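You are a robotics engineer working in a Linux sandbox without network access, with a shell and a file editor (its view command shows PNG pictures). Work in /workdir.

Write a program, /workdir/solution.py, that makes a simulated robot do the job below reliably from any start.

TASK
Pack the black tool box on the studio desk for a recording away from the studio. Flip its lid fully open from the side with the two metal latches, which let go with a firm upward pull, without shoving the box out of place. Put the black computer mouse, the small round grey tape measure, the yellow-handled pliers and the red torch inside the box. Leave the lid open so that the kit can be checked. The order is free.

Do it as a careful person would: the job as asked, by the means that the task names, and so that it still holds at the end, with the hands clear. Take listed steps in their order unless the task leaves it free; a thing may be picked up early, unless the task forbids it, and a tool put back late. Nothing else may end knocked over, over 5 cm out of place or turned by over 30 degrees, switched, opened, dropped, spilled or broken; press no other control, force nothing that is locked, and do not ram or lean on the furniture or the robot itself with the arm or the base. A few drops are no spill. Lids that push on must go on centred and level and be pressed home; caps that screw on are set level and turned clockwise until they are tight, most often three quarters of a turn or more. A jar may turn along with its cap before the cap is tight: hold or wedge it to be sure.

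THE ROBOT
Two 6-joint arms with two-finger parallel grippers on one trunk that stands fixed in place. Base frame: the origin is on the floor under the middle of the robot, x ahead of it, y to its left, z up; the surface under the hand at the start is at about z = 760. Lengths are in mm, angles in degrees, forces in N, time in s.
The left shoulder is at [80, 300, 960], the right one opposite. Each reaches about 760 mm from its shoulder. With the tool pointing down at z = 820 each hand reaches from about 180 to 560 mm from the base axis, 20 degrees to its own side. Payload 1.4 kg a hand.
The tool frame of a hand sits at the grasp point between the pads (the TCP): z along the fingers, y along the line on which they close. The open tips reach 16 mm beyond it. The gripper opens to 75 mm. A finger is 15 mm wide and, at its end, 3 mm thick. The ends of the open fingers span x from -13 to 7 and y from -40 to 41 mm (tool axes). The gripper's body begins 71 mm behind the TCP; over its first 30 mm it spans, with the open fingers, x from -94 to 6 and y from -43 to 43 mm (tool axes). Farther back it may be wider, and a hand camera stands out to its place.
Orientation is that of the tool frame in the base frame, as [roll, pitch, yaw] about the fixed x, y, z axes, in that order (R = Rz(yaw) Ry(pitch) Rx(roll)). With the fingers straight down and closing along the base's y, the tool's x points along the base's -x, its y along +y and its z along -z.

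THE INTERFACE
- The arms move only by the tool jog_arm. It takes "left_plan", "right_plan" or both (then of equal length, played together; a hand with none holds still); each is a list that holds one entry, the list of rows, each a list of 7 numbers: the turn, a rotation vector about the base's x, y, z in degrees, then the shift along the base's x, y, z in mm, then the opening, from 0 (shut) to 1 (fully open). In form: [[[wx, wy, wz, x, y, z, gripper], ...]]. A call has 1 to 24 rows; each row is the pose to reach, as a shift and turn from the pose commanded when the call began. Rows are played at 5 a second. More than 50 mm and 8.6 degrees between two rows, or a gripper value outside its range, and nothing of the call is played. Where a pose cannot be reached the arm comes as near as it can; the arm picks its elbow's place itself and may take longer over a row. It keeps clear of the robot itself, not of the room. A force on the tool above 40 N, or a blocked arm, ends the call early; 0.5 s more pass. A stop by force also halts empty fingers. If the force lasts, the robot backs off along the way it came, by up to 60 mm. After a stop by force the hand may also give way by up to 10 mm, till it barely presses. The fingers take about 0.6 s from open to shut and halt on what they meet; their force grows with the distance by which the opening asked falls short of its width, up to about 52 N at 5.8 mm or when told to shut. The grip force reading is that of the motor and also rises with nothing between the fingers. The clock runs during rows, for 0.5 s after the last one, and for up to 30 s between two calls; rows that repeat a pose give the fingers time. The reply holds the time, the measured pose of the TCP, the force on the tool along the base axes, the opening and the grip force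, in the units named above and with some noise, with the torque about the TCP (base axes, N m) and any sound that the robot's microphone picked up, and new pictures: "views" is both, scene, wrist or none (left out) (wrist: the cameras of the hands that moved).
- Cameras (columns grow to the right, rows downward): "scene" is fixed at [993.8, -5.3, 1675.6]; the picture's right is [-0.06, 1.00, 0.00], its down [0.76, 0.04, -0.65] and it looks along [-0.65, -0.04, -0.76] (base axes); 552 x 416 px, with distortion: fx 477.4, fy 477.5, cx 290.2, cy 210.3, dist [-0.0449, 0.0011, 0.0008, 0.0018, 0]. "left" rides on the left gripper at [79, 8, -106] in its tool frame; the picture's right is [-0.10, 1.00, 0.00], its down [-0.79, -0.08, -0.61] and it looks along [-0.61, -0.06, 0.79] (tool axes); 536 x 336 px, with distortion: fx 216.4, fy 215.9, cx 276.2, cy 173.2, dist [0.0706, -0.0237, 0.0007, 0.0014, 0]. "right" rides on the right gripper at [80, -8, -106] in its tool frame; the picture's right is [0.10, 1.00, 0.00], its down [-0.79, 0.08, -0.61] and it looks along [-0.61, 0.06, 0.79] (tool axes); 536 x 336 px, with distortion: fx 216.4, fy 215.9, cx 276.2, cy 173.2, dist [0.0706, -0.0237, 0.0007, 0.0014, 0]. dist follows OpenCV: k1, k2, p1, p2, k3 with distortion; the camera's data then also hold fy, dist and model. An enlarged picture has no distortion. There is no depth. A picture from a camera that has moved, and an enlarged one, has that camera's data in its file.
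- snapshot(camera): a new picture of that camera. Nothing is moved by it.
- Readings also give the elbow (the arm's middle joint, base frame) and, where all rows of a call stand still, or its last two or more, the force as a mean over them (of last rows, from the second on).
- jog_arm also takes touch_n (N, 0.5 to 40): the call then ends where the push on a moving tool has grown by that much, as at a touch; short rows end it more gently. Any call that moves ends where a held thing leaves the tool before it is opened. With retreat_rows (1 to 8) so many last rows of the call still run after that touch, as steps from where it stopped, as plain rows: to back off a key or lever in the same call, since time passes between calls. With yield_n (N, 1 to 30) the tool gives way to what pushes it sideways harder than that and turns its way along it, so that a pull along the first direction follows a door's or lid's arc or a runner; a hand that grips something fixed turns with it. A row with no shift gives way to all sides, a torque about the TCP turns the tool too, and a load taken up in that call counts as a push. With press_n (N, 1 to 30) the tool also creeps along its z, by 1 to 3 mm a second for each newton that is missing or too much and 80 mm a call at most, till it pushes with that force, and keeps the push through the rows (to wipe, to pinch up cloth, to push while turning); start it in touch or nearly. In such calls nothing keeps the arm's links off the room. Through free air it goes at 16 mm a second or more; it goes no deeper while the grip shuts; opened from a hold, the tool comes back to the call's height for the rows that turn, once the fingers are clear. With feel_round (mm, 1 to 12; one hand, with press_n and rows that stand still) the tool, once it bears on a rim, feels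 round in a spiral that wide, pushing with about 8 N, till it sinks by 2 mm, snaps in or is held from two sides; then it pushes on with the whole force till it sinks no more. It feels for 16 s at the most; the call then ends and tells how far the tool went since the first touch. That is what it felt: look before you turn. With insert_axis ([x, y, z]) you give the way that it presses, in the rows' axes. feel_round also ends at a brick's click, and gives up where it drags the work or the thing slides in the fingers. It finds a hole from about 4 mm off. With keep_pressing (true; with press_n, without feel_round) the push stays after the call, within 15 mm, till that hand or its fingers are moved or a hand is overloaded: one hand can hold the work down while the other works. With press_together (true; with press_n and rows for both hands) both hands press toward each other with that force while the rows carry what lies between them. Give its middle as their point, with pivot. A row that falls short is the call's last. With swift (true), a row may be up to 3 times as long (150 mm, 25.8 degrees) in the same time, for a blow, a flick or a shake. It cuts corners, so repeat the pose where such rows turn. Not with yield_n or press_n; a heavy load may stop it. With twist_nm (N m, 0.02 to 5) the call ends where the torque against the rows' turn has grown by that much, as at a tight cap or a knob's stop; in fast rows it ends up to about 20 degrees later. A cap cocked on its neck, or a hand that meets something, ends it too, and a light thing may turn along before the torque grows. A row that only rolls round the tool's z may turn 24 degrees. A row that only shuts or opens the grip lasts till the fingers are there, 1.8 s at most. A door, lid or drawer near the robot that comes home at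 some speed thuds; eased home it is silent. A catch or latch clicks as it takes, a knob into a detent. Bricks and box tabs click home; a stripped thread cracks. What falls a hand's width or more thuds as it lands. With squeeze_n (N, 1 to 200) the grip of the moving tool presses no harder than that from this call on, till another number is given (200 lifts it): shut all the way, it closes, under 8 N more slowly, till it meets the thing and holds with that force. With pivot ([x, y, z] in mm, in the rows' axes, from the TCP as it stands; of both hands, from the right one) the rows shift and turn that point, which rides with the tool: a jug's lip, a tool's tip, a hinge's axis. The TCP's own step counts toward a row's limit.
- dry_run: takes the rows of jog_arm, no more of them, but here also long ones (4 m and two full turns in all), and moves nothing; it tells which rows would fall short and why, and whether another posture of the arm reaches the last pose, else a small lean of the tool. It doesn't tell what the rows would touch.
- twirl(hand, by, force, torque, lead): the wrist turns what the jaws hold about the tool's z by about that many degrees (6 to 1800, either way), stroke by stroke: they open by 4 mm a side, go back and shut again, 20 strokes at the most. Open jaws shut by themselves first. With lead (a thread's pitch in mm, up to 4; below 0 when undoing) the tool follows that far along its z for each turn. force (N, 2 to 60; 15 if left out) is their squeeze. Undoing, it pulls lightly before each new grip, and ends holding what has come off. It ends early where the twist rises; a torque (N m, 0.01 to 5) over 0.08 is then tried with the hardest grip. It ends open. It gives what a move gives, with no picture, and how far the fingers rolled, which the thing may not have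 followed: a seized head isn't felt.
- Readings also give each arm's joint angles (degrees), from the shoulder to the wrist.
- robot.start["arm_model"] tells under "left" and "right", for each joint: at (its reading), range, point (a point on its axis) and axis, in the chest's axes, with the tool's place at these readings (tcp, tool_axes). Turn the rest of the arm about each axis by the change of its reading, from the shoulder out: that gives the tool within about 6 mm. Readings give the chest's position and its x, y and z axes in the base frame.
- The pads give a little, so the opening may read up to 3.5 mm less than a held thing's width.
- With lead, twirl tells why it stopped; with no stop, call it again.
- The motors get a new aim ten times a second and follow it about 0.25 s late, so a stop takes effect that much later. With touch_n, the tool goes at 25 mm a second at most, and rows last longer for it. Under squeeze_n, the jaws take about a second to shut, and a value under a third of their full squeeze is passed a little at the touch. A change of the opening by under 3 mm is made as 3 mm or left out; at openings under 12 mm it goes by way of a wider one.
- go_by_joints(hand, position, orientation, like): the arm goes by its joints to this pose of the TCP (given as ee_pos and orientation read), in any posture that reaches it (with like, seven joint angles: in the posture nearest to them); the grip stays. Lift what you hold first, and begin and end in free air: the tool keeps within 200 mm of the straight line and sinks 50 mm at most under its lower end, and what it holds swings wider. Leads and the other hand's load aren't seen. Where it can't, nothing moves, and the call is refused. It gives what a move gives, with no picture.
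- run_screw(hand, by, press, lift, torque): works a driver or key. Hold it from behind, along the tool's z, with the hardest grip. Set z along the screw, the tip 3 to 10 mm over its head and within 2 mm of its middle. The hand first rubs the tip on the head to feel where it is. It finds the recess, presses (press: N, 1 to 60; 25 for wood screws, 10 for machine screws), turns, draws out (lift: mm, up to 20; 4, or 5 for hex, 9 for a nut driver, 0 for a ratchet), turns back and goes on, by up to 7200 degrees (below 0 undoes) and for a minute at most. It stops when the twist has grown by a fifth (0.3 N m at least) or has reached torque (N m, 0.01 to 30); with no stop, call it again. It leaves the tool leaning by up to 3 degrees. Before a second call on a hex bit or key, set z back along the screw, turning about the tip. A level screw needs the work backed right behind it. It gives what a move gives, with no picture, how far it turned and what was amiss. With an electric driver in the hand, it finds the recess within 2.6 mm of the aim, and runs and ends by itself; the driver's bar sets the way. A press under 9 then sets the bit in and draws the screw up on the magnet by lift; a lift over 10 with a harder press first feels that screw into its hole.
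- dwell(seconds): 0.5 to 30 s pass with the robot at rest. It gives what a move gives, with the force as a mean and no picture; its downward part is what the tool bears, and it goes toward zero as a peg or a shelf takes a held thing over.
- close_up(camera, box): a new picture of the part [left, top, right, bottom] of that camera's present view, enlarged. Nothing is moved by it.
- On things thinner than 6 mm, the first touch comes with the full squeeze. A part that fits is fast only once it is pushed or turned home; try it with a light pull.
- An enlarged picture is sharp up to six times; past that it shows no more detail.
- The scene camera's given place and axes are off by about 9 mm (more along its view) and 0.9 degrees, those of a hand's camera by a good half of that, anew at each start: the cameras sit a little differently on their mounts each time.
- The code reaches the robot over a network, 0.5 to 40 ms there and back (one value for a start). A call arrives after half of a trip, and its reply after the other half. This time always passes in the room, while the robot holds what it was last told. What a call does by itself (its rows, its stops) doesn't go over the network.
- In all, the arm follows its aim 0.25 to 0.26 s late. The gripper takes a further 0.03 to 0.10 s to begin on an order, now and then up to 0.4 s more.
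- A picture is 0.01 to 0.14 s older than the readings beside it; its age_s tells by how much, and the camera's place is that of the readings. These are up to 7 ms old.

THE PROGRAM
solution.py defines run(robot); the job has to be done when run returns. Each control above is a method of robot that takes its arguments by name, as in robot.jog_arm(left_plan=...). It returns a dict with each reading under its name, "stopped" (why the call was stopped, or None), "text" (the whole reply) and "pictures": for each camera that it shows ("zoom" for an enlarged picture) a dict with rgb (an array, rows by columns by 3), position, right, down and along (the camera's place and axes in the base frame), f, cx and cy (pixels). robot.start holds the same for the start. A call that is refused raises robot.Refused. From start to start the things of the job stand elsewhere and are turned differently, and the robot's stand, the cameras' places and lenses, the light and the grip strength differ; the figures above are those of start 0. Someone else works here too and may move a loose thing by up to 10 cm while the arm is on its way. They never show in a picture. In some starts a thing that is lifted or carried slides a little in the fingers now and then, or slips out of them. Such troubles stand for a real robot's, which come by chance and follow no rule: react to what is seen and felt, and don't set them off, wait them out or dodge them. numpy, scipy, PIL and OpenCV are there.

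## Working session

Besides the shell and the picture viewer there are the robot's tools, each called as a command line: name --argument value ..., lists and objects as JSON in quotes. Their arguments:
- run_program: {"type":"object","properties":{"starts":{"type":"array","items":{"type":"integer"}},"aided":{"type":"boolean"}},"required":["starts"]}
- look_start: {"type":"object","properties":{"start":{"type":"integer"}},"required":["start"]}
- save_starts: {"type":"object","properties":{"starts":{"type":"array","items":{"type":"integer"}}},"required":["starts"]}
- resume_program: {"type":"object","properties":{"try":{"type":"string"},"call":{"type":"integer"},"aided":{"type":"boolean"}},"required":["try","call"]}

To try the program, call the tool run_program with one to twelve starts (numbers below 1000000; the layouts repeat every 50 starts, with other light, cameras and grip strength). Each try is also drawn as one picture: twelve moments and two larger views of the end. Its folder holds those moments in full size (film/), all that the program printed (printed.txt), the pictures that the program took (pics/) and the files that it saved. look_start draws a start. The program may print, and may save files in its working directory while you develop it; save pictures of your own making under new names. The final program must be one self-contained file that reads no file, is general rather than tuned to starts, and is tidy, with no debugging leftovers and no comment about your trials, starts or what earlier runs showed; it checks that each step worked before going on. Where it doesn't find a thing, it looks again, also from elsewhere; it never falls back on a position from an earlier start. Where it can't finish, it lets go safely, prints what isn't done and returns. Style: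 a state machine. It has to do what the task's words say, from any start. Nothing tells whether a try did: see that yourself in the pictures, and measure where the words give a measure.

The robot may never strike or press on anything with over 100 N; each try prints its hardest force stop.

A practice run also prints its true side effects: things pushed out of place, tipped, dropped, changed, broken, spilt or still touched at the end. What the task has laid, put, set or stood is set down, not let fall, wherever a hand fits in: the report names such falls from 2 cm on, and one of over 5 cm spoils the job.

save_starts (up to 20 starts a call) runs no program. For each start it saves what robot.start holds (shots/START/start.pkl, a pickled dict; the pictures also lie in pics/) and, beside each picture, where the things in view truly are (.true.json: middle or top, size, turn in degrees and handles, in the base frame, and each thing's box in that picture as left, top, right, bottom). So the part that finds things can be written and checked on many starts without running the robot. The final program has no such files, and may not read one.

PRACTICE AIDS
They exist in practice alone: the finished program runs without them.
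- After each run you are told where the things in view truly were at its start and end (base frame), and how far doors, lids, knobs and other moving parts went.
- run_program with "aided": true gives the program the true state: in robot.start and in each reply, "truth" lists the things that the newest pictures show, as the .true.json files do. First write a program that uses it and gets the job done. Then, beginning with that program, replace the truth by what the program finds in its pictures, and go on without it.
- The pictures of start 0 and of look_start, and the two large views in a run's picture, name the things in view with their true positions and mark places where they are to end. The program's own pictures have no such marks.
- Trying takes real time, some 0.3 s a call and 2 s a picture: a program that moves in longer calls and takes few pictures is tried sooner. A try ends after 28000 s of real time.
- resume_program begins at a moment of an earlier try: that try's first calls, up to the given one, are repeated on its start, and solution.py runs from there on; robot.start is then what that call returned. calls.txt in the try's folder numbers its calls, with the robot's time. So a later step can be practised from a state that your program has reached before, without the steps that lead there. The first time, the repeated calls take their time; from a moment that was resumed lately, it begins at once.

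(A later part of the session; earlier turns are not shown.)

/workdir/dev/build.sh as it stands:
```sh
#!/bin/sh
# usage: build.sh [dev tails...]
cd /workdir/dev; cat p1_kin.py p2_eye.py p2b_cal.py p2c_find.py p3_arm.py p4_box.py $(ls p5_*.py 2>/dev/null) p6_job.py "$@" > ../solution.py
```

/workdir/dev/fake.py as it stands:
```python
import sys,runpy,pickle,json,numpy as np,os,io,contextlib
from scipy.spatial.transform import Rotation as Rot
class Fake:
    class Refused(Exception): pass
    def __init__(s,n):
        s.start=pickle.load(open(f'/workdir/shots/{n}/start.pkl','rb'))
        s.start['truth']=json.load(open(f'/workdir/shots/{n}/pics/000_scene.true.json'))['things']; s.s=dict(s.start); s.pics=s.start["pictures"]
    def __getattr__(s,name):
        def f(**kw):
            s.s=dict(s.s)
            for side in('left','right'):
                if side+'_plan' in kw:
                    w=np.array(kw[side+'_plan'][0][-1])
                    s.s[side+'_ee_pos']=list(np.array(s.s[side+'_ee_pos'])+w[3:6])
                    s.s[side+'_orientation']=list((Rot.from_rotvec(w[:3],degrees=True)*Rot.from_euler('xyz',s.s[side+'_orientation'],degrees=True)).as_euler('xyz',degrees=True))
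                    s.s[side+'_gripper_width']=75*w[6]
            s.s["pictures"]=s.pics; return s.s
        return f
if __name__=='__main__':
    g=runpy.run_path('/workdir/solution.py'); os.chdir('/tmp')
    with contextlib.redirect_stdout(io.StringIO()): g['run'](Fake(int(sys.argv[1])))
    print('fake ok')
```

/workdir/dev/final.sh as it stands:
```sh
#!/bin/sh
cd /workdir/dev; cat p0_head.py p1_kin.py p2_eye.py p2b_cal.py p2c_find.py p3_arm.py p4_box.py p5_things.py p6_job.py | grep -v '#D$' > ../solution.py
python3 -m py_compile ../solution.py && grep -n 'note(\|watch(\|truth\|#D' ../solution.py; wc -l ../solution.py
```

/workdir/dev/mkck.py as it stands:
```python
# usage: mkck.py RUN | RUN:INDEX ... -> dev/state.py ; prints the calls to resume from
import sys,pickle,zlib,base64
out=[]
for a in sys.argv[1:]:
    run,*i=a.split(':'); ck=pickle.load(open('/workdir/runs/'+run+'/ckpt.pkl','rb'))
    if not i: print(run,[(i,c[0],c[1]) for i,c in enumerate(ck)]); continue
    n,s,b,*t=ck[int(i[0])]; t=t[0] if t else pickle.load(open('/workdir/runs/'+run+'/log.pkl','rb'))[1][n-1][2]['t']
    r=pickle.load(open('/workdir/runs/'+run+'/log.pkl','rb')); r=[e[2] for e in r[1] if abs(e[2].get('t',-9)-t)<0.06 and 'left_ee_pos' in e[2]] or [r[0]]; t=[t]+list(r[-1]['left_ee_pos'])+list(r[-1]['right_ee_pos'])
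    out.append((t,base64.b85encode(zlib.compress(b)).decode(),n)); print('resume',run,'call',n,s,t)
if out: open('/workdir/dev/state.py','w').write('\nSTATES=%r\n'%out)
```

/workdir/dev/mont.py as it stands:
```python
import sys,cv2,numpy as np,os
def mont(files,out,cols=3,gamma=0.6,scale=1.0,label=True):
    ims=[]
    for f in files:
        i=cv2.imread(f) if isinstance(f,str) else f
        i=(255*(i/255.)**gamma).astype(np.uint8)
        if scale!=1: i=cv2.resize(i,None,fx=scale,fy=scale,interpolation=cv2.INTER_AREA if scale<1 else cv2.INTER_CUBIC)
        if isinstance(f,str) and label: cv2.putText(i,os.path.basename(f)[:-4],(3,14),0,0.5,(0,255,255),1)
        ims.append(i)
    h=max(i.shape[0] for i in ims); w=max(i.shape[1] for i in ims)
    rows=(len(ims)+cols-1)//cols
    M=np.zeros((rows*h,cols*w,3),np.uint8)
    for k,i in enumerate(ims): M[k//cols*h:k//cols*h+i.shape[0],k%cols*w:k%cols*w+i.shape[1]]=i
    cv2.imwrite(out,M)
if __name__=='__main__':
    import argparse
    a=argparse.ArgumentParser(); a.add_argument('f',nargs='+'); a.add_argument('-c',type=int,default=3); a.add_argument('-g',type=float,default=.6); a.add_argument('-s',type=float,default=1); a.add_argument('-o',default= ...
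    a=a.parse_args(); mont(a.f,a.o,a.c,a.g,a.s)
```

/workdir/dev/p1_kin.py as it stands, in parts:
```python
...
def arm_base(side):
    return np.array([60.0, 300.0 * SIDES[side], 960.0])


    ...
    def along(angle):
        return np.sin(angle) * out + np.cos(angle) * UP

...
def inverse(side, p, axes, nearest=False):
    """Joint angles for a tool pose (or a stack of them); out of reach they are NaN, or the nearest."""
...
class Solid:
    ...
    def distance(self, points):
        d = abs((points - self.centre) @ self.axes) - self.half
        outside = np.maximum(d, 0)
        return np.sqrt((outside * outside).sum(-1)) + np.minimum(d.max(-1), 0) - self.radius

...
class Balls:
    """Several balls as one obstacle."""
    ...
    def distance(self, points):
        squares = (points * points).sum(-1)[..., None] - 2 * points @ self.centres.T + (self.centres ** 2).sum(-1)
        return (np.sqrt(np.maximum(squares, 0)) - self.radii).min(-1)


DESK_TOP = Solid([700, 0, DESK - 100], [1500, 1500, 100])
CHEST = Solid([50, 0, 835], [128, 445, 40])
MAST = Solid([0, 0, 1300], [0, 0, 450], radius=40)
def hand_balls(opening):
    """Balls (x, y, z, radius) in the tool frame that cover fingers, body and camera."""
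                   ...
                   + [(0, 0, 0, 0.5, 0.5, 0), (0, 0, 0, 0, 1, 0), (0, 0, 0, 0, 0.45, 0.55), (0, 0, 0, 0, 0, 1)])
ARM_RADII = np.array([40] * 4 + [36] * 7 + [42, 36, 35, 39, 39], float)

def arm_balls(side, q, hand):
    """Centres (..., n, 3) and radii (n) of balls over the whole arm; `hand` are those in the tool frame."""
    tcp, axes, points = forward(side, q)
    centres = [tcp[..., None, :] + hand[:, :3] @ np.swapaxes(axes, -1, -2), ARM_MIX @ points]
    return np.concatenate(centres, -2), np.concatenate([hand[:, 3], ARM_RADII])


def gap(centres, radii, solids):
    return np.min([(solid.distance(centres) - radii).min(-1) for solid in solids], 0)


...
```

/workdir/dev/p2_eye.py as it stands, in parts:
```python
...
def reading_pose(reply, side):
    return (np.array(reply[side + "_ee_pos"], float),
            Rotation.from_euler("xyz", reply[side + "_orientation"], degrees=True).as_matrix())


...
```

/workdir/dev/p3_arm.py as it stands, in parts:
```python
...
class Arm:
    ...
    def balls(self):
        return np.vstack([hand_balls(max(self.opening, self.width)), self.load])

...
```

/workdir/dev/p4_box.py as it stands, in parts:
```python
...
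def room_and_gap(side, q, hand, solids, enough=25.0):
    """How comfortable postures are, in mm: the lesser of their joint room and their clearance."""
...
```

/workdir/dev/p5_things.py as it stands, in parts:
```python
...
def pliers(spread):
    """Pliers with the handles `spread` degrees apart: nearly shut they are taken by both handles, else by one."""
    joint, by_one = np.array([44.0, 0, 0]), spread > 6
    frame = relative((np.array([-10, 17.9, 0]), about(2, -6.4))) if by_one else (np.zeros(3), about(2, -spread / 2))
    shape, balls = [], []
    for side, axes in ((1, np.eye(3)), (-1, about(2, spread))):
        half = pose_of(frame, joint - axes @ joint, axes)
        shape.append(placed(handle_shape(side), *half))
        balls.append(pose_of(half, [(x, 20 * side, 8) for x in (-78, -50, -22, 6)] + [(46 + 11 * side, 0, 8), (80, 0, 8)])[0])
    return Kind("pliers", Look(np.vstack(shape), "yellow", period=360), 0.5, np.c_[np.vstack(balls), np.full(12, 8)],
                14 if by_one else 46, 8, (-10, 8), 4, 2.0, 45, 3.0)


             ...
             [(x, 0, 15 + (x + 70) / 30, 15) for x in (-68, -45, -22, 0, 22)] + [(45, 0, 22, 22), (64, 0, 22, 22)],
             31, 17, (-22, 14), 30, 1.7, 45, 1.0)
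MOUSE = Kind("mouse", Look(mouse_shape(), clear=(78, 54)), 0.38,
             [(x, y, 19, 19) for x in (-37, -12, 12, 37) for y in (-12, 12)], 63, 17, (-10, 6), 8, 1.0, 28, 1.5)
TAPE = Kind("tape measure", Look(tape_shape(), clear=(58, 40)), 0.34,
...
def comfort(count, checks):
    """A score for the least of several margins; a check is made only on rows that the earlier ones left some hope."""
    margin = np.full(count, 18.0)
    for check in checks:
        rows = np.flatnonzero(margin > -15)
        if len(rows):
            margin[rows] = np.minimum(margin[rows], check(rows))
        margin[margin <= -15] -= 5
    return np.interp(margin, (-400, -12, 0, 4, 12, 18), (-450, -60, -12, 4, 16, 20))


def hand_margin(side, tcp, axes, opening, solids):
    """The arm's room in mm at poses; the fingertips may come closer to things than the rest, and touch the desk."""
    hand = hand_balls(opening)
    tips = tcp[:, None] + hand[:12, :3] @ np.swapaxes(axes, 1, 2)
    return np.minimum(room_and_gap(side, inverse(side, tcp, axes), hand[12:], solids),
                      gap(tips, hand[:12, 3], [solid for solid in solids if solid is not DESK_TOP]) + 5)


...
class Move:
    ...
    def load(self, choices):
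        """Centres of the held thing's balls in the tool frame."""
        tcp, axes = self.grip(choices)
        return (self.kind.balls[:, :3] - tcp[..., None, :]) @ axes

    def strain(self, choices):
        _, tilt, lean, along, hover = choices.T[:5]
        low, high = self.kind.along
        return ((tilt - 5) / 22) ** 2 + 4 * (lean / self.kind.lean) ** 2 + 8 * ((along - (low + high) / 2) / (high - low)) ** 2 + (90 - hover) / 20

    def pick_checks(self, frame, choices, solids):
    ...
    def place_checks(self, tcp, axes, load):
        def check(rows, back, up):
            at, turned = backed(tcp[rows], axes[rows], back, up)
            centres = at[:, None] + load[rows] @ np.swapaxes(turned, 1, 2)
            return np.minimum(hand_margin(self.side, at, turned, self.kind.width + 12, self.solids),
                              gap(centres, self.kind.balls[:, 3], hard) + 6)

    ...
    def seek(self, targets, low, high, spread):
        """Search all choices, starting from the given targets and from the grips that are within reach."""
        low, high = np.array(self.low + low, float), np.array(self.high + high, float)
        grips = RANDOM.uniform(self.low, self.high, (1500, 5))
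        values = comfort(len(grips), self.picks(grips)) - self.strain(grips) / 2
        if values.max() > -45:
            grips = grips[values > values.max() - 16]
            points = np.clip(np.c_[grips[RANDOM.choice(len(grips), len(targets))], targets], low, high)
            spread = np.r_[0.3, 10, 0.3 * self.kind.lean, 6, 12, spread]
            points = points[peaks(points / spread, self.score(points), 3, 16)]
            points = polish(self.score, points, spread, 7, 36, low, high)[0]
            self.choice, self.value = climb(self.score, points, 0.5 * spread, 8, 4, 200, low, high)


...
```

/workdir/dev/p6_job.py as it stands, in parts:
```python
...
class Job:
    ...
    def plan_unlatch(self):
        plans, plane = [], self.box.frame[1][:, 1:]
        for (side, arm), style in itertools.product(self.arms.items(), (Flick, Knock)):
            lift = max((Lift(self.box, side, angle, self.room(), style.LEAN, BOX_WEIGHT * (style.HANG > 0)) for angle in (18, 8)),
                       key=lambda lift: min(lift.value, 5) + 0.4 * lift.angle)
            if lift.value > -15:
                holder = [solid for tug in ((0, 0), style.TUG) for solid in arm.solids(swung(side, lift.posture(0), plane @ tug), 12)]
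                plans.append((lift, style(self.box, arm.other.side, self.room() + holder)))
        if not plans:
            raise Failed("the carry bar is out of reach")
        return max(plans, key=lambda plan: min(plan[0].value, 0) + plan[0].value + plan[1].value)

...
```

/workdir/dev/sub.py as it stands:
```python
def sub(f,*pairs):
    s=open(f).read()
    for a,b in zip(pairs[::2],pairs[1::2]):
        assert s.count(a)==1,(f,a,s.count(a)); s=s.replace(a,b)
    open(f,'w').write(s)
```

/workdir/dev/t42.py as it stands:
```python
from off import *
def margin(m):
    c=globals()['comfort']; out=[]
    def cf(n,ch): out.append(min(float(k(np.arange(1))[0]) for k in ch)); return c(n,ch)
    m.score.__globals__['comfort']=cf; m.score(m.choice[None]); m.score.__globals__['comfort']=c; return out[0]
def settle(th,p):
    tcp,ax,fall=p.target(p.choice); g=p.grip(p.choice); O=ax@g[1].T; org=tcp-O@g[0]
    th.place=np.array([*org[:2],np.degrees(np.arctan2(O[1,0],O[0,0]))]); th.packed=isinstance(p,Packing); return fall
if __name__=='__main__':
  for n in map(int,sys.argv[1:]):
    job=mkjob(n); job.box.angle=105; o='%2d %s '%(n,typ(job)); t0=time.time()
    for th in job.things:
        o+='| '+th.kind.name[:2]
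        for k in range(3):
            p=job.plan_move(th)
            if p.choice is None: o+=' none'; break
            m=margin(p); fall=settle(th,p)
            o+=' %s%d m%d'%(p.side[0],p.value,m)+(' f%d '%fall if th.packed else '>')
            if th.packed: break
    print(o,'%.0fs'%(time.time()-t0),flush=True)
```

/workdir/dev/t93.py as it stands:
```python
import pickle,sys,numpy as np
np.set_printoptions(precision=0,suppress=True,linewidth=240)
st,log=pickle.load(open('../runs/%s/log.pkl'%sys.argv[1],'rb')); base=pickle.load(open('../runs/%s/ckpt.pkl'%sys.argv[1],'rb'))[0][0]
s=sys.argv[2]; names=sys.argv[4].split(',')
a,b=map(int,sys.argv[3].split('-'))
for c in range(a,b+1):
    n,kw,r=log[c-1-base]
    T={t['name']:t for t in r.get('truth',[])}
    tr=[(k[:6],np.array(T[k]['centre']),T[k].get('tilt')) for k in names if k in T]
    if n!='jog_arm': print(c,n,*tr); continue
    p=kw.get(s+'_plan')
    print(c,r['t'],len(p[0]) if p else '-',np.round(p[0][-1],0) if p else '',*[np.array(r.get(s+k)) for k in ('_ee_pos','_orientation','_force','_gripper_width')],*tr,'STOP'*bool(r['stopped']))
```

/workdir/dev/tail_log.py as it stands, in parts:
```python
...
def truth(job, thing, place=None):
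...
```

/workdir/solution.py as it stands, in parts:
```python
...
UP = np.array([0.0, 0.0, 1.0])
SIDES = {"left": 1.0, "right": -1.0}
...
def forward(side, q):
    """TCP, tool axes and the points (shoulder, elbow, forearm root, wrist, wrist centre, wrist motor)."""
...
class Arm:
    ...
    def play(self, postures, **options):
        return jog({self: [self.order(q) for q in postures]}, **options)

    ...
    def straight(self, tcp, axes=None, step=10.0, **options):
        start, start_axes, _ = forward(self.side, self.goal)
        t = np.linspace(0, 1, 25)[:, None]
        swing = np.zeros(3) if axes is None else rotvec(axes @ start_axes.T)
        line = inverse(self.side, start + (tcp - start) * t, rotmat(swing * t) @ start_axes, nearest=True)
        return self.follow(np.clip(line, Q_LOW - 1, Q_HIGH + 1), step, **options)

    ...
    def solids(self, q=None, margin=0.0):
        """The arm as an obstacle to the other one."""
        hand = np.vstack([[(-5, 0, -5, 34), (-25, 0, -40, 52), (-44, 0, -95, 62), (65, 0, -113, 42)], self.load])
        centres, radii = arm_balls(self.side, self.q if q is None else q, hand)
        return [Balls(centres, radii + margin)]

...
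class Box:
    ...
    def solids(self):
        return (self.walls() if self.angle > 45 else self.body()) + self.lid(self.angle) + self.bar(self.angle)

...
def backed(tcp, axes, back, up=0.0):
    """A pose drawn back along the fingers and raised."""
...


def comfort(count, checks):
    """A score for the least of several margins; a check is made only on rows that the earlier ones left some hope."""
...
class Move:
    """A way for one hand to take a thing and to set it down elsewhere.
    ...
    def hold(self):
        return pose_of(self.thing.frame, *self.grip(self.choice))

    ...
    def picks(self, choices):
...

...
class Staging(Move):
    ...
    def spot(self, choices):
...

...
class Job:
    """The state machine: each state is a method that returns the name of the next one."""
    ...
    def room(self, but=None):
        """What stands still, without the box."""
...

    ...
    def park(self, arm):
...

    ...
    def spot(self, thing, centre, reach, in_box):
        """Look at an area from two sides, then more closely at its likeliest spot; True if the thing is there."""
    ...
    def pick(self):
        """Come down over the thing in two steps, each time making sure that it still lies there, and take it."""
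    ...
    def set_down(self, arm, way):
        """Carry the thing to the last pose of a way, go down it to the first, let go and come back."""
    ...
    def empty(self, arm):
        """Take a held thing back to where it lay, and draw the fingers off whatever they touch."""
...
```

```bash
cd /workdir; cat dev/ov_arm.py | head -40; ls runs/016*/pics | head -60 | tr '\n' ' '; ls runs/*/pics/*zoom*.png | wc -l; ls runs/*/pics/*zoom*.png | head -40
```

```text
import pickle,sys
from p1_kin import *
from mont import mont
st,log=pickle.load(open('/workdir/runs/016_start22/log.pkl','rb'))
ims=[]
last=st
for n,kw,r in log:
    if 'right_ee_pos' in r: last=r
    if n=='close_up':
        p=r['pictures']['zoom']
        P=np.array(last['right_ee_pos']); R=Rotation.from_euler('xyz',last['right_orientation'],degrees=True).as_matrix(); q=inverse('right',P,R)
        c,rad=arm_balls('right',q,hand_balls(75))
        im=cv2.resize((255*(p['rgb'][...,::-1]/255)**.55).astype(np.uint8),None,fx=1.5,fy=1.5)
        for a,b in zip(c,rad):
            d=a-p['position']; z=d@p['along']; u=(p['cx']+p['f']*(d@p['right'])/z)*1.5,(p['cy']+p['f']*(d@p['down'])/z)*1.5
            cv2.circle(im,(int(u[0]),int(u[1])),int(1.5*p['f']*b/z),(0,255,255),1)
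        for a in forward('right',q)[2]:
            d=a-p['position']; z=d@p['along']; u=(p['cx']+p['f']*(d@p['right'])/z)*1.5,(p['cy']+p['f']*(d@p['down'])/z)*1.5
            cv2.circle(im,(int(u[0]),int(u[1])),3,(0,0,255),-1)
        print(1.5*p['f']/z)
        ims.append(im[::-1,::-1].copy())
mont(ims,'/workdir/view/v.png',2,1)
1
runs/009_start47/pics/006_zoom.pngls: cannot access 'runs/016*/pics': No such file or directory
```

```bash
cd /workdir/dev; export OMP_NUM_THREADS=1; ls ../runs/016*; cat > t96.py <<'EOF'
from off import *
st,log=pickle.load(open('/workdir/runs/016_start22/log.pkl','rb'))
print([(i,n,list(r.get('pictures',{}))) for i,(n,kw,r) in enumerate(log) if n=='close_up'])
from mont import mont
ims=[]; last=st
for n,kw,r in log:
    if 'right_ee_pos' in r: last=r
    if n=='close_up':
        p=r['pictures']['zoom']; q=inverse('right',*reading_pose(last,'right')); c,rad=arm_balls('right',q,hand_balls(last['right_gripper_width']))
        k=1.8; im=cv2.resize((255*(p['rgb'][...,::-1]/255)**.55).astype(np.uint8),None,fx=k,fy=k,interpolation=cv2.INTER_CUBIC)
        for a,b in zip(c,rad):
            d=a-p['position']; z=d@p['along']; u=(p['cx']+p['f']*(d@p['right'])/z)*k,(p['cy']+p['f']*(d@p['down'])/z)*k
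            cv2.circle(im,(int(u[0]),int(u[1])),int(k*p['f']*b/z),(0,255,255),1)
        print(q,k*p['f']/z,im.shape); ims.append(im[::-1,::-1].copy())
mont(ims[:4],'/workdir/view/v.png',2,1)
EOF
python3 t96.py
```

```text
cal.pkl
calls.txt
film.png
log.pkl
printed.txt
solution.py
[(5, 'close_up', ['zoom']), (8, 'close_up', ['zoom']), (11, 'close_up', ['zoom']), (14, 'close_up', ['zoom'])]
[ 0.  20.8 79.5 80.   0.2 -0.2] 2.0799745376918546 (598, 965, 3)
[ 0.  20.4 79.9 80.1  0.1 89.7] 2.076265831275719 (598, 965, 3)
[ 0.  10.8 79.8 10.1 -0.2  0.4] 1.7422657690241714 (598, 965, 3)
[ 0.  10.3 80.3  9.9 59.6  0.2] 1.7406024540838942 (598, 965, 3)
```

View /workdir/view/v.png

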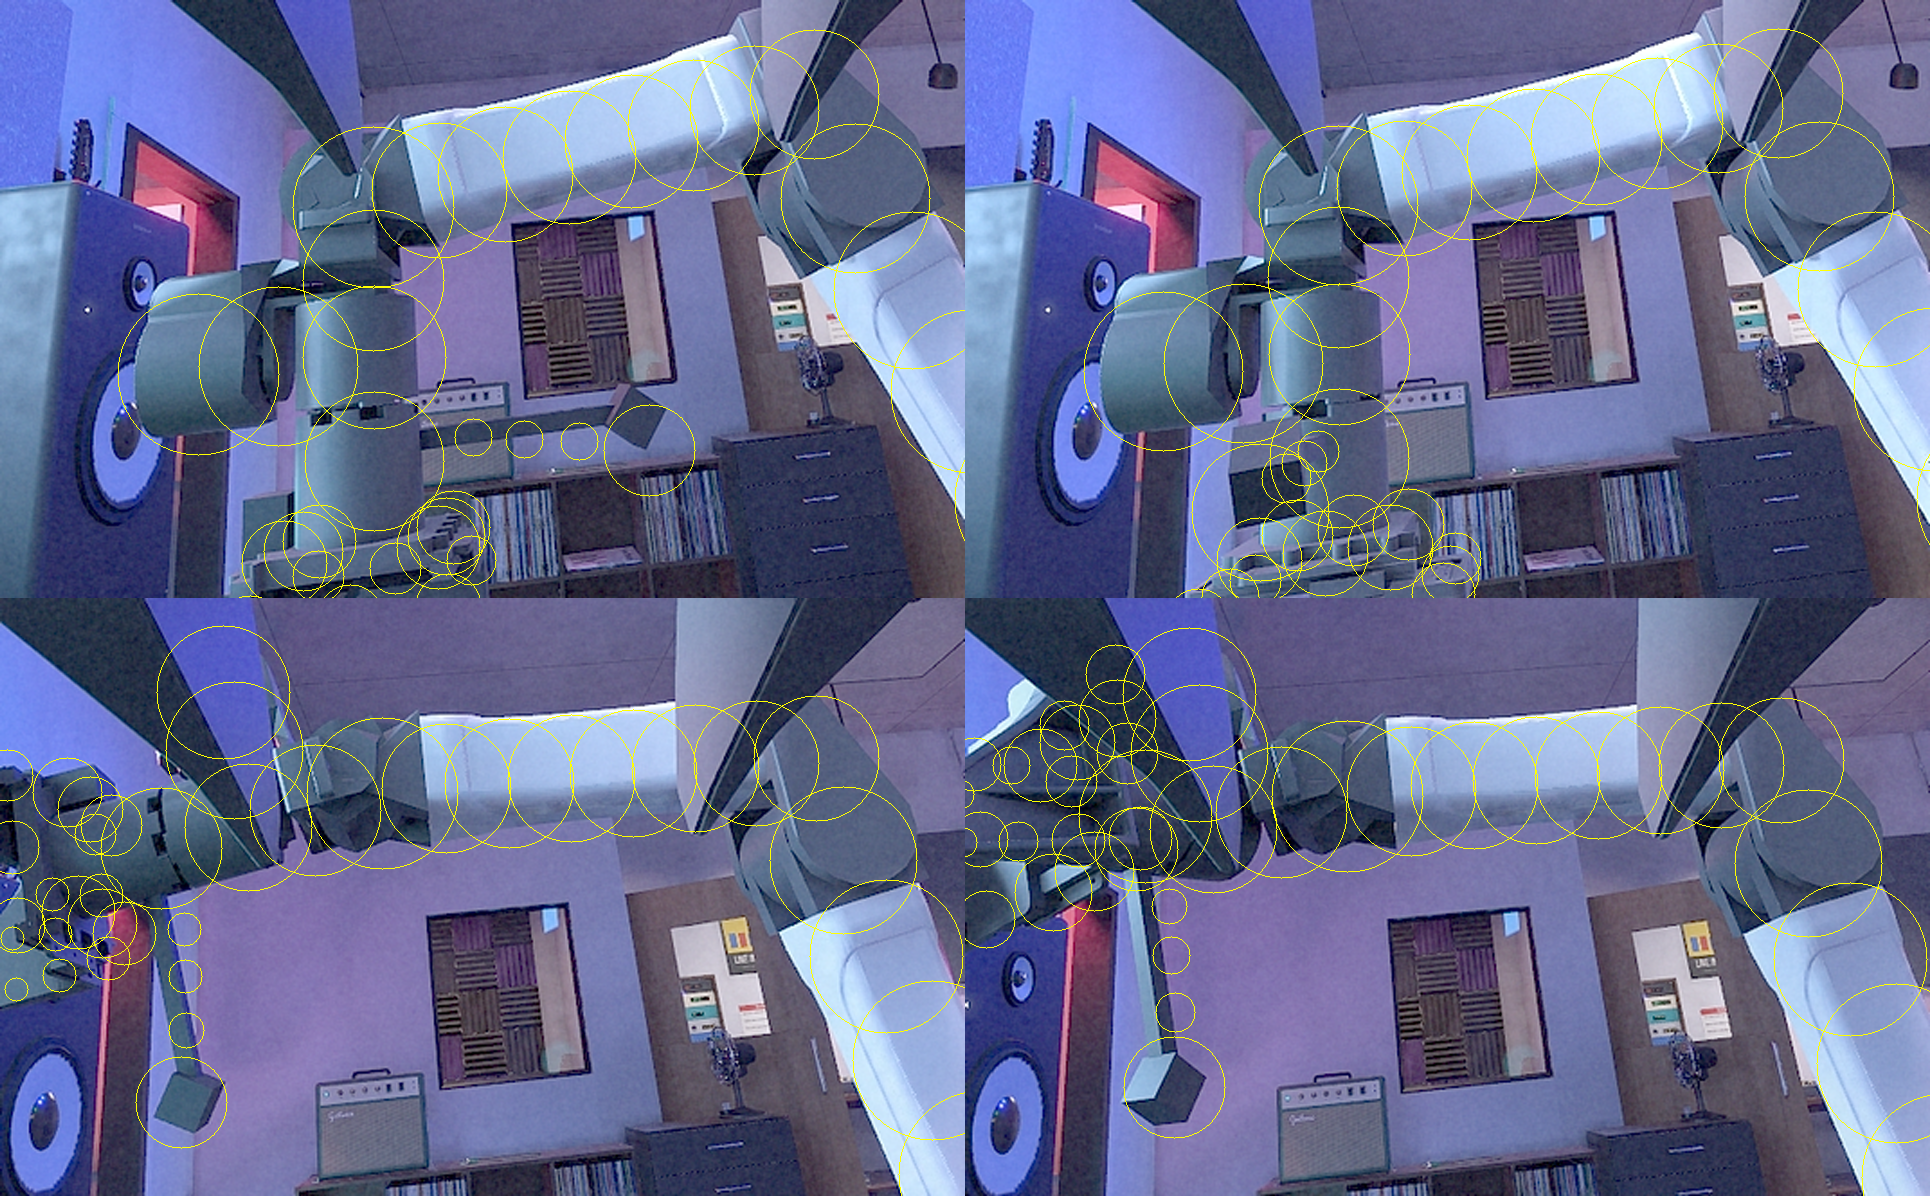

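```bash
cd /workdir/dev; cat x12.py; grep -v '^ *call' ../runs/057_start4/printed.txt | head -30 | cut -c1-200; head -c 600 ../runs/036_start16/printed.txt
```

```text
def prepare(job, sides, tilt, along):
    thing = job.thing = job.things[0]; thing.tries = 0; thing.missed = []
    if not job.spot(thing, thing.place[:2], 120, False): return print('not seen')
    best = -99
    for side in sides:
        move = Move(thing, side, job.room(thing) + job.box.solids())
        C = np.array([[f, tilt, 0, along, h] for f in (-1, 1) for h in (80, 50)], float); v = comfort(4, move.picks(C)); move.choice = C[v.argmax()]
        if v.max() > best: best, job.move = v.max(), move
    if best < -20: return print('no pose', tilt)
    return job.move
def trial(job, tilt, press, squeeze, along=-2):
    global VERBOSE
    VERBOSE = 0
    try:
        move = prepare(job, SIDES, tilt, along)
        if not move: return
        thing, arm = job.thing, job.arms[move.side]
        thing.kind.press, thing.kind.squeeze = press, squeeze
        state = job.pick()
        print('TRIAL', move.side, move.choice, press, squeeze, 'width', thing.kind.width, state, arm.width, truth(job, thing))
        if state == 'put': job.set_down(arm, [backed(*move.hold(), back) for back in (0, 22, move.choice[4])])
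    except Failed as e:
        print('TRIAL', job.move.side, job.move.choice, press, squeeze, 'width', job.thing.kind.width, 'FAIL', e)
        for arm in job.arms.values(): job.empty(arm)
def spread(job):
    move = prepare(job, SIDES, 5, -30); arm = job.arms[move.side]
    job.park(arm.other); job.go(arm, inverse(arm.side, *backed(*move.hold(), 60))); arm.settle(); job.lies_there(arm, job.thing, 1.0)
    arm.grip(0); arm.straight(*backed(*move.hold(), 30)); arm.settle(); arm.straight(*backed(*move.hold(), 2)); arm.grip(60); arm.grip(60); arm.grip(30); arm.straight(*backed(*move.hold(), 60)); arm.opening = OPEN
def experiment(job):
    for a in ((20, 3, 45), (35, 3, 45), (48, 3, 45), (60, 3, 45), (-30, 3, 45), (-45, 3, 45)): trial(job, *a)
    spread(job)
    for a in ((10, 3, 45), (25, 3, 45), (36, 3, 45), (36, 7, 45), (36, 3, 15), (48, 3, 45), (48, 7, 45), (-30, 3, 45)): trial(job, *a)
    raise SystemExit
Job.experiment = experiment
BEGIN = 'experiment'
== 48 experiment t 86
T 5 False 50.4 z -1 t 1 |  3.1 z -2 t 1
T 5 False 48.5 z -2 t 1 | 48.5 z 77 t 1 | 48.5 z 77 t 1
T 5 False 48.7 z -1 t 1 | 48.7 z 77 t 1 | 48.7 z 77 t 1
T 5 False 48.5 z -2 t 1 | 48.5 z 76 t 1 | 48.5 z 77 t 1
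T 35 False 47.9 z -2 t 1 | 47.9 z 61 t 1 | 47.9 z 61 t 1
T 35 False 49.4 z -1 t 1 |  0.0 z -2 t 1
T 35 False 47.7 z -2 t 1 | 47.7 z 62 t 1 | 47.7 z 62 t 1
T 35 True 49.4 z -2 t 1 | 49.4 z 75 t 1 | 49.4 z 76 t 1
T 35 True 47.9 z -2 t 1 | 47.9 z 75 t 1 | 47.9 z 75 t 1
T 45 False 47.2 z -2 t 1 | 47.2 z 53 t 1 | 47.2 z 53 t 1
T 45 False 49.6 z -2 t 1 | 49.6 z 52 t 1 | 49.6 z 52 t 1
T 5 False 48.9 z -2 t 1 | 48.9 z 77 t 1 | 48.9 z 77 t 1
T 5 False 48.5 z -2 t 1 |  0.0 z -2 t 1
== 48 unlatch t 85
lift right 18 [ 0.2 39.2 12.3 38.5 -0.2] 11 Flick [ 8.9 24.8  7.2 92.8] -2 give 1.43
bar right 22.0 miss [ 1.5 -2.5  0.7]
  call 60 STOP stopped in row 2 (right hand): the arm was blocked; the commanded pose is now the measured one
  pull 21 rise 8 22.0
62 pulled False | lid 0.1 z 1 3 box [ 2.1 -1.9] 0.0
66 blow 75 100 0 2 width 17.2 | lid 26.5 z 1 95 box [3.9 5.1] -1.0
68 drawn back True 48 | lid 26.6 z 1 95 box [3.9 5.1] -1.0
  call 71 STOP stopped in row 2 (right hand): the held thing left the tool; the commanded pose is now the measured one
75 set back [-2.5  0.1  0. ] |
```

```bash
cd /workdir/dev; cat > x15.py <<'EOF'


def trial(job, index, tilt, lean, along, height=None):
    global VERBOSE
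    VERBOSE = 0
    thing = job.thing = job.things[index]; thing.tries = 0; thing.missed = []
    try:
        if not thing.seen and not job.spot(thing, thing.place[:2], 120, False): return print('not seen')
        best = -99; kind = thing.kind; keep = kind.height
        kind.height = height or keep
        if index == 0 and kind.width > 40: kind.width, kind.opening = 52, 75
        for side in SIDES:
            move = Move(thing, side, job.room(thing) + job.box.solids())
            C = np.array([[f, t * tilt, s * lean, along, h] for f in (-1, 1) for t in (1, -1) for s in (1, -1) for h in (80, 50)], float)
            v = comfort(len(C), move.picks(C)) + 3 * (C[:, 1] > 0); move.choice = C[v.argmax()]
            if v.max() > best: best, job.move = v.max(), move
        if best < -12: return print('no pose', index, tilt, lean, along)
        move = job.move; arm = job.arms[move.side]
        state = job.pick()
        out = ['TRIAL', kind.name, move.side, move.choice, state, '|', arm.width, truth(job, thing)]
        if state == 'put':
            tcp, axes, _ = forward(arm.side, arm.goal)
            arm.straight(tcp + 50 * UP, step=40); arm.play([arm.goal] * 12); arm.straight(tcp, step=40)
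            print(*out, '|', arm.width, truth(job, thing))
            job.set_down(arm, [backed(*move.hold(), back) for back in (0, 22, move.choice[4])]); thing.seen = True
        else: print(*out)
    except Failed as e:
        print('TRIAL', thing.kind.name, job.move.side, job.move.choice, 'FAIL', e, job.arms[job.move.side].width, truth(job, thing)); thing.seen = False
        for arm in job.arms.values(): job.empty(arm)
    finally: thing.kind.height = keep
def experiment(job):
    global VERBOSE
    for a in ((0, 15, 0, -35), (0, 15, 0, -55), (0, 35, 0, -50), (0, 15, 10, -40), (1, 15, 0, -45), (1, 15, 25, -40), (2, 35, 15, -2), (2, 35, 24, -2), (2, 20, 0, -24), (2, 20, 0, 20), (3, 20, 0, 0, 52), (3, 20, 24, 0, 44)): trial(job, *a)
    VERBOSE = 2; job.tries = 2
    for arm in job.arms.values(): job.park(arm)
    return 'unlatch'
Job.experiment = experiment
BEGIN = 'experiment'
EOF
python3 mkck.py 036_start16:0; echo "VERBOSE=2; DEV_PATIENCE=2; END='open_lid'" >> state.py; ./build.sh state.py tail_log.py x15.py; python3 -m py_compile ../solution.py
```

```text
resume 036_start16 call 48 unlatch [85.2, 289.0, 431.9, 1085.3, 291.7, -433.6, 1085.5]
```

```bash
cd /workdir/dev; export OMP_NUM_THREADS=1 OPENBLAS_NUM_THREADS=1; cp p5_things.py p5_old.bak; cat > /tmp/e2.py <<'EOF'
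import sys; sys.path.insert(0,'/workdir/dev')
from sub import sub
sub('p1_kin.py','ARM_RADII = np.array([40] * 4 + [36] * 7 + [42, 36, 35, 39, 39], float)','ARM_RADII = np.array([40] * 4 + [36] + [32] * 5 + [36, 42, 36, 35, 39, 39], float)')
sub('p5_things.py',
'''    return np.minimum(room_and_gap(side, inverse(side, tcp, axes), hand[12:], solids),
                      gap(tips, hand[:12, 3], [solid for solid in solids if solid is not DESK_TOP]) + 5)
''','''    free = gap(tips, hand[:12, 3], [solid for solid in solids if solid is not DESK_TOP])
    return np.minimum(room_and_gap(side, inverse(side, tcp, axes), hand[12:], solids), np.minimum(free + 5, 3 * free))
''',
'14 if by_one else 46, 8, (-10, 8), 4, 2.0, 45, 3.0)','14 if by_one else 50, 8, (-45, 8), 8, 2.0, 45, 3.0)',
'31, 17, (-22, 14), 30','31, 17, (-42, 14), 30',
'63, 17, (-10, 6), 8,','63, 17, (-20, 16), 20,',
'''        low, high = self.kind.along
        return ((tilt - 5) / 22) ** 2 + 4 * (lean / self.kind.lean) ** 2 + 8 * ((along - (low + high) / 2) / (high - low)) ** 2 + (90 - hover) / 20
''','''        return ((tilt - 5) / 22) ** 2 + 6 * (lean / self.kind.lean) ** 2 + 6 * (along / self.kind.along[0]) ** 2 + (90 - hover) / 20
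''',
'''                              gap(centres, self.kind.balls[:, 3], hard) + 6)''','''                              gap(centres, self.kind.balls[:, 3], hard) + 3)''',
'np.interp(margin, (-400, -12, 0, 4, 12, 18), (-450, -60, -12, 4, 16, 20))','np.interp(margin, (-400, -12, 0, 2, 5, 12, 18), (-500, -110, -45, -15, 3, 16, 20))',
'if values.max() > -45:','if values.max() > -90:',
'values > values.max() - 16]','values > values.max() - 16 + min(values.max(), 0) / 2]')
EOF
python3 /tmp/e2.py; (nohup python3 t45.py 20 10 28 7 13 21 24 32 39 49 > /tmp/a.txt 2>&1 &) ; sleep 1; echo started
```

```text
started
```

resume_program --try "036_start16" --call 48 --aided true

```text
start 16: the program ran to its end; ended at 118 s after 30 calls; force stops 0; side effects: none; picture: runs/061_start16/film.png
truly, at the start (base frame, mm): tool box lid middle [521.0, 53.0, 927.0], turned to -0.0 degrees (shut 0.0, open 105.0); computer mouse middle [575.0, -288.0, 779.0], turned -112.0 degrees; tool box middle [522.0, 53.0, 821.0], turned -93.0 degrees; tape measure middle [283.0, 50.0, 793.0], turned 47.0 degrees; pliers middle [321.0, -333.0, 768.0], turned 122.0 degrees; torch middle [298.0, -154.0, 782.0], turned -164.0 degrees; tumbler middle [540.0, -460.0, 806.0], turned -90.0 degrees; notepad middle [430.0, 480.0, 764.0], turned -90.0 degrees; mug middle [570.0, -580.0, 807.0], turned -30.0 degrees; controller stop key middle [720.0, -302.0, 794.0], slid to -0.0 (shut 0.0, open 3.0); controller undo key middle [720.0, -336.0, 794.0], slid to -0.0 (shut 0.0, open 3.0); controller play key middle [720.0, -268.0, 794.0], slid to -0.0 (shut 0.0, open 3.0); controller bounce key middle [720.0, -370.0, 794.0], slid to -0.0 (shut 0.0, open 3.0); controller record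 key middle [720.0, -234.0, 794.0], slid to -0.0 (shut 0.0, open 3.0); controller arm key middle [720.0, -200.0, 794.0], slid to -0.0 (shut 0.0, open 3.0); water bottle middle [640.0, 440.0, 866.0], turned -90.0 degrees
truly, at the end (base frame, mm): tool box lid middle [521.0, 53.0, 927.0], turned to -0.0 degrees (shut 0.0, open 105.0); computer mouse middle [575.0, -288.0, 779.0], turned -112.0 degrees; tool box middle [522.0, 53.0, 821.0], turned -93.0 degrees; tape measure middle [283.0, 50.0, 793.0], turned 47.0 degrees; pliers middle [289.0, -334.0, 768.0], turned 114.0 degrees; torch middle [298.0, -154.0, 782.0], turned -164.0 degrees; tumbler middle [540.0, -460.0, 806.0], turned -90.0 degrees; notepad middle [430.0, 480.0, 764.0], turned -90.0 degrees; lid middle [640.0, 440.0, 970.0], turned -90.0 degrees; mug middle [570.0, -580.0, 807.0], turned -30.0 degrees; water bottle middle [640.0, 440.0, 866.0], turned -90.0 degrees
truly, parts that move: tool box lid turns from 0 (shut) to 105 (open) degrees: -0 at the start, -0 to -0 on the way, -0 at the end; controller stop key slides from 0 (shut) to 3 (open) mm: -0 at the start, -0 to -0 on the way, -0 at the end; controller undo key slides from 0 (shut) to 3 (open) mm: -0 at the start, -0 to -0 on the way, -0 at the end; controller play key slides from 0 (shut) to 3 (open) mm: -0 at the start, -0 to -0 on the way, -0 at the end; controller bounce key slides from 0 (shut) to 3 (open) mm: -0 at the start, -0 to -0 on the way, -0 at the end; controller record key slides from 0 (shut) to 3 (open) mm: -0 at the start, -0 to -0 on the way, -0 at the end; controller arm key slides from 0 (shut) to 3 (open) mm: -0 at the start, -0 to -0 on the way, -0 at the end; controller level fader slides from 0 (shut) to 70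 (open) mm: 35 at the start, 35 to 35 on the way, 35 at the end
== 48 experiment t 85
TRIAL pliers right [  1.  15.   0. -35.  80.] put | 54.1 true z [77. 94.] tilt 1  | 54.1 true z [79. 96.] tilt 1 
  call 70 STOP row 4 (right hand): the held thing left the tool
TRIAL pliers right [  1.  15.   0. -35.  80.] FAIL the pliers has slipped 0.0 true z [-2. 17.] tilt 1 
  call 77 right SHORT (row 9: the arm would meet the robot's body; short by 8.0 mm and 5.0 degrees)
TRIAL pliers right [  1.  15.   0. -35.  80.] FAIL the right arm met something on its way 75.0 true z [-2. 17.] tilt 1 
Traceback (most recent call last):
  File "solution.py", line 2047, in run
    try: _run(robot)
         ~~~~^^^^^^^
  File "solution.py", line 1960, in run
    state = getattr(job, state)()
  File "solution.py", line 2083, in experiment
    for a in ((0, 15, 0, -35), (0, 15, 0, -55), (0, 35, 0, -50), (0, 15, 10, -40), (1, 15, 0, -45), (1, 15, 25, -40), (2, 35, 15, -2), (2, 35, 24, -2), (2, 20, 0, -24), (2, 20, 0, 20), (3, 20, 0, 0, 52), (3, 20, 24, 0, 44)): trial(job, *a)
                                                                                                                                                                                                                                 ~~~~~^^^^^^^^^
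  File "solution.py", line 2080, in trial
    finally: thing.kind.height = keep
                                 ^^^^
UnboundLocalError: cannot access local variable 'keep' where it is not associated with a value
```

```bash
cd /workdir/dev; export OMP_NUM_THREADS=1 OPENBLAS_NUM_THREADS=1; python3 t93.py 061_start16 right 62-78 pliers | cut -c1-220; cat > t97.py <<'EOF'
# all rows that the robot refused to reach for its own body
from off import *
import glob
for f in sorted(glob.glob('../runs/0[3-9]*/log.pkl')):
    try: st,log=pickle.load(open(f,'rb'))
    except Exception: continue
    for i,(n,kw,r) in enumerate(log):
        for l in r.get('text','').split('\n'):
            if 'out of reach' in l and 'joint' not in l:
                s=l.split()[0].strip(':'); s='left' if 'left' in l[:12] else 'right'; q=inverse(s,*reading_pose(r,s),nearest=True); c,rad=arm_balls(s,q,hand_balls(r[s+'_gripper_width']))
                o='left' if s=='right' else 'right'; oc,orad=arm_balls(o,inverse(o,*reading_pose(r,o),nearest=True),hand_balls(75))
                d=CHEST.distance(c)-rad; up=Balls(c[35:39],rad[35:39]).distance(c[:35])-rad[:35]; sh=Balls(arm_base(s)[None],np.array([40.])).distance(c[:35])-rad[:35]
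                print(f[8:20],i,s,l[l.index('(row'):][:75],'q',np.round(q),'chest %.0f b%d'%(d.min(),d.argmin()),np.round(c[d.argmin()]),'mast %.0f'%(MAST.distance(c)-rad).min(),'other %.0f'%(Balls(oc,orad).distance(c)-rad).min(),'upper %.0f base %.0f'%(up.min(),sh.min()))
EOF
python3 t97.py; cat /tmp/a.txt
```

```text
62 snapshot ('pliers', array([ 311., -319.,  846.]), 1)
63 101.3 2 [-0. -0. -0. -1.  0. 50.  0.] [ 319. -349.  904.] [-177.   15.  125.] [-2. -0. -5.] 54.1 ('pliers', array([ 311., -318.,  896.]), 1) 
64 104.2 12 [0. 0. 0. 0. 0. 0. 0.] [ 320. -349.  904.] [-177.   15.  125.] [-0. -1. -3.] 54.1 ('pliers', array([ 311., -318.,  896.]), 1) 
65 105.2 2 [  0.   1.  -0.  -2.   0. -56.   0.] [ 320. -350.  856.] [-177.   16.  124.] [ 0. -1.  0.] 54.1 ('pliers', array([ 312., -318.,  848.]), 1) 
66 snapshot ('pliers', array([ 312., -318.,  848.]), 1)
67 105.9 1 [-0. -0. -0.  0. -0.  0.  0.] [ 320. -350.  855.] [-177.   16.  124.] [ 1.  0. -1.] 54.1 ('pliers', array([ 313., -319.,  847.]), 1) 
68 snapshot ('pliers', array([ 313., -319.,  847.]), 1)
69 106.7 1 [ 0.  0.  0. -0.  0. -0.  0.] [ 320. -350.  855.] [-177.   16.  124.] [-1.  0.  0.] 54.1 ('pliers', array([ 313., -319.,  847.]), 1) 
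70 109.1 8 [  1.   0.   0.   7. -12. -56.   0.] [ 326. -357.  832.] [-178.   16.  125.] [-2.  1. -0.] 0.0 ('pliers', array([ 289., -334.,  768.]), 1) STOP
71 snapshot ('pliers', array([ 289., -334.,  768.]), 1)
72 110.3 3 [ 0. -0.  0.  1. -0. -0.  0.] [ 327. -357.  832.] [-178.   16.  125.] [ 1. -0. -0.] 0.0 ('pliers', array([ 289., -334.,  768.]), 1) 
73 snapshot ('pliers', array([ 289., -334.,  768.]), 1)
74 111.6 4 [ 0.  1.  0. -3.  1. -3.  0.] [ 326. -356.  831.] [-178.   15.  125.] [-0.  0.  1.] 13.0 ('pliers', array([ 289., -334.,  768.]), 1) 
75 112.7 3 [ 0.  0.  0. -0.  0. -1.  0.] [ 326. -356.  830.] [-178.   15.  125.] [0. 2. 2.] 26.0 ('pliers', array([ 289., -334.,  768.]), 1) 
76 114.5 6 [ 0. -1. -0. -1.  8. 39.  0.] [ 320. -349.  864.] [-178.   15.  125.] [ 2.  0. -2.] 26.0 ('pliers', array([ 289., -334.,  768.]), 1) 
77 118.3 9 [ -0.  -7.  52. -84.  17.  56.   1.] [ 249. -334.  920.] [178.  20. 170.] [2. 0. 2.] 75.0 ('pliers', array([ 289., -334.,  768.]), 1) 
78 snapshot ('pliers', array([ 289., -334.,  768.]), 1)
042_start16/ 24 left (row 2: the arm would meet the other arm; short by 13.0 mm and 2.0 degrees) q [ -20.   48.   34.   77.   -8. -110.] chest 116 b35 [ 152.  267. 1031.] mast 227 other 8 upper 205 base 428
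042_start16/ 24 right (row 2: the arm would meet the other arm; short by 9.0 mm and 1.0 degrees) q [ 65.  36.  97. -23. -71. -65.] chest 130 b35 [  95. -225. 1045.] mast 106 other 8 upper 203 base 312
042_start16/ 121 left (row 1: the arm would meet the other arm; short by 62.0 mm and 10.0 degrees q [-27.  46.  35.  78. -18.  65.] chest 119 b35 [ 145.  256. 1034.] mast 214 other 16 upper 201 base 410
042_start16/ 121 right (row 1: the arm would meet the other arm; short by 69.0 mm and 9.0 degrees) q [ 65.  35. 101. -14. -62. -59.] chest 112 b48 [ 250.  104. 1003.] mast 109 other 16 upper 214 base 303
042_start16/ 150 right (row 3: the arm would meet the other arm; short by 7.0 mm and 1.0 degrees) q [ 64.  37. 102. -16. -60. -59.] chest 99 b48 [256. 100. 984.] mast 111 other -10 upper 219 base 305
042_start16/ 151 right (row 2: the arm would meet the other arm; short by 5.0 mm and 2.0 degrees) q [ 64.  37. 102. -15. -60. -58.] chest 100 b48 [256. 101. 985.] mast 111 other -12 upper 219 base 305
042_start16/ 160 left (row 13: the arm would meet the other arm; short by 9.0 mm and 4.0 degrees) q [-67.   8.  75.  83.  36.  76.] chest 150 b35 [  74.  268. 1065.] mast 96 other 8 upper 182 base 290
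042_start16/ 162 right (row 1: the arm would meet the other arm; short by 14.0 mm and 4.0 degrees) q [  58.   45.  131.  -86.  -24. -118.] chest 3 b46 [209. -59. 908.] mast 130 other 8 upper 206 base 320
042_start16/ 163 right (row 1: the arm would meet the other arm; short by 8.0 mm and 1.0 degrees) q [  58.   45.  131.  -86.  -23. -118.] chest 3 b46 [209. -59. 908.] mast 130 other 8 upper 206 base 320
042_start16/ 164 right (row 1: the arm would meet the other arm; short by 5.0 mm and 1.0 degrees) q [  58.   45.  131.  -86.  -23. -118.] chest 3 b46 [209. -59. 908.] mast 130 other 8 upper 206 base 320
042_start16/ 168 left (row 2: the arm would meet the other arm; short by 10.0 mm and 2.0 degrees) q [-70.   6.  80.  84.  38.  75.] chest 150 b35 [  71.  271. 1065.] mast 82 other 9 upper 176 base 270
042_start16/ 170 right (row 1: the arm would meet the other arm; short by 8.0 mm and 8.0 degrees) q [  53.   40.  134.  -84.  -14. -103.] chest 26 b46 [225. -80. 923.] mast 149 other 9 upper 237 base 323
042_start16/ 185 left (row 12: the arm would meet the other arm; short by 3.0 mm and 2.0 degrees) q [-68.   4.  94.  73.  13. 101.] chest 149 b2 [ 246.   56. 1012.] mast 87 other 15 upper 183 base 232
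042_start16/ 187 right (row 1: the arm would meet the other arm; short by 12.0 mm and 2.0 degrees) q [  44.   44.  136.  -88.   16. -119.] chest 37 b46 [ 251. -118.  906.] mast 178 other 15 upper 229 base 314
043_start16/ 27 left (row 1: the arm can't take that pose from this posture; short by 0.0 mm and q [ -20.   42.   53.   71.   -9. -110.] chest 123 b35 [ 146.  269. 1038.] mast 226 other 416 upper 216 base 395
043_start16/ 84 right (row 2: the arm can't take that pose from this posture; short by 21.0 mm an q [ 31.  60.  20.  77.  27. -41.] chest 97 b35 [ 156. -243. 1012.] mast 209 other 189 upper 165 base 397
043_start16/ 95 right (row 1: the arm can't take that pose from this posture; short by 24.0 mm an q [ 32.  59.  21.  77.  19. -28.] chest 100 b35 [ 153. -241. 1015.] mast 206 other 204 upper 140 base 373
043_start16/ 112 right (row 2: the arm can't take that pose from this posture; short by 9.0 mm and q [ 33.  61.  17.  76.  16. -24.] chest 97 b35 [ 153. -238. 1012.] mast 203 other 201 upper 136 base 378
043_start16/ 121 right (row 2: the arm can't take that pose from this posture; short by 14.0 mm an q [ 34.  62.  16.  76.  14. -17.] chest 95 b35 [ 154. -237. 1010.] mast 202 other 195 upper 129 base 373
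043_start16/ 123 right (row 2: the arm can't take that pose from this posture; short by 16.0 mm an q [34. 60. 19. 74. 12. -7.] chest 97 b35 [ 153. -237. 1012.] mast 202 other 192 upper 127 base 368
043_start16/ 133 right (row 4: the arm can't take that pose from this posture; short by 11.0 mm an q [32. 61. 19. 72.  8. 10.] chest 96 b35 [ 155. -240. 1011.] mast 206 other 205 upper 130 base 371
043_start16/ 184 left (row 2: the arm would meet the robot's body; short by 4.0 mm and 0.0 degree q [ -35.   39.  171.  -95.   -8. -102.] chest -4 b47 [182. 216. 906.] mast 120 other 176 upper 146 base 167
043_start16/ 185 left (row 1: the arm would meet the robot's body; short by 26.0 mm and 5.0 degre q [ -35.   39.  171.  -94.   -8. -102.] chest -4 b47 [182. 216. 907.] mast 120 other 176 upper 146 base 167
043_start16/ 189 left (row 1: the arm would meet the robot's body; short by 28.0 mm and 3.0 degre q [ -35.   39.  171.  -95.   -8. -102.] chest -4 b47 [182. 216. 906.] mast 120 other 199 upper 146 base 167
043_start16/ 192 right (row 2: the arm can't take that pose from this posture; short by 11.0 mm an q [ 23.  54.  21.  85.  36. -55.] chest 107 b35 [ 157. -259. 1022.] mast 223 other 220 upper 171 base 397
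043_start16/ 202 right (row 2: the arm can't take that pose from this posture; short by 22.0 mm an q [ 27.  45.  18.  87.  37. -54.] chest 120 b35 [ 144. -257. 1035.] mast 214 other 234 upper 162 base 393
049_start34/ 58 right (row 2: the arm would meet the other arm; short by 5.0 mm and 2.0 degrees) q [ 72.  51.  98. -37. -50. -62.] chest 19 b48 [206. 147. 921.] mast 74 other 29 upper 259 base 360
049_start34/ 83 left (row 1: the arm can't take that pose from this posture; short by 0.0 mm and q [-58.   6. 167. -84.  61.  88.] chest 70 b46 [134. 183. 987.] mast 132 other 357 upper 105 base 107
051_start10/ 243 left (row 1: the arm can't take that pose from this posture; short by 0.0 mm and q [-37.  19. 152. -82.  26. -91.] chest 70 b46 [224. 178. 977.] mast 198 other 336 upper 205 base 248
051_start10/ 287 left (row 9: the arm can't take that pose from this posture; short by 20.0 mm an q [ -2.  54.  20.  78. -45.  56.] chest 107 b35 [ 165.  296. 1022.] mast 260 other 528 upper 195 base 424
051_start10/ 288 left (row 1: the arm can't take that pose from this posture; short by 9.0 mm and q [ -2.  54.  18.  79. -45.  56.] chest 106 b35 [ 166.  296. 1021.] mast 260 other 528 upper 190 base 423
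053_start7/l 5 right (row 2: the arm would meet the robot's body; short by 10.0 mm and 4.0 degre q [  1. -29. 138.  49.  12.  -5.] chest 81 b1 [ 246. -225.  925.] mast 221 other 365 upper 55 base 21
061_start16/ 28 right (row 9: the arm would meet the robot's body; short by 8.0 mm and 5.0 degree q [-12. -27. 139.  48.   3.  -2.] chest 70 b0 [ 245. -373.  907.] mast 201 other 490 upper 55 base 21
20 B ta':r12 m17> | [K 17 8 lid14] to':r-17 m5 f34 s36 | mo':r10 m16> | mo':r-5 m11 f34 s61 | ta':r-7 m13 f38 s18 | pl''':r13 m10> | pl''':l-30 m5 f38 s28 |   192s
```

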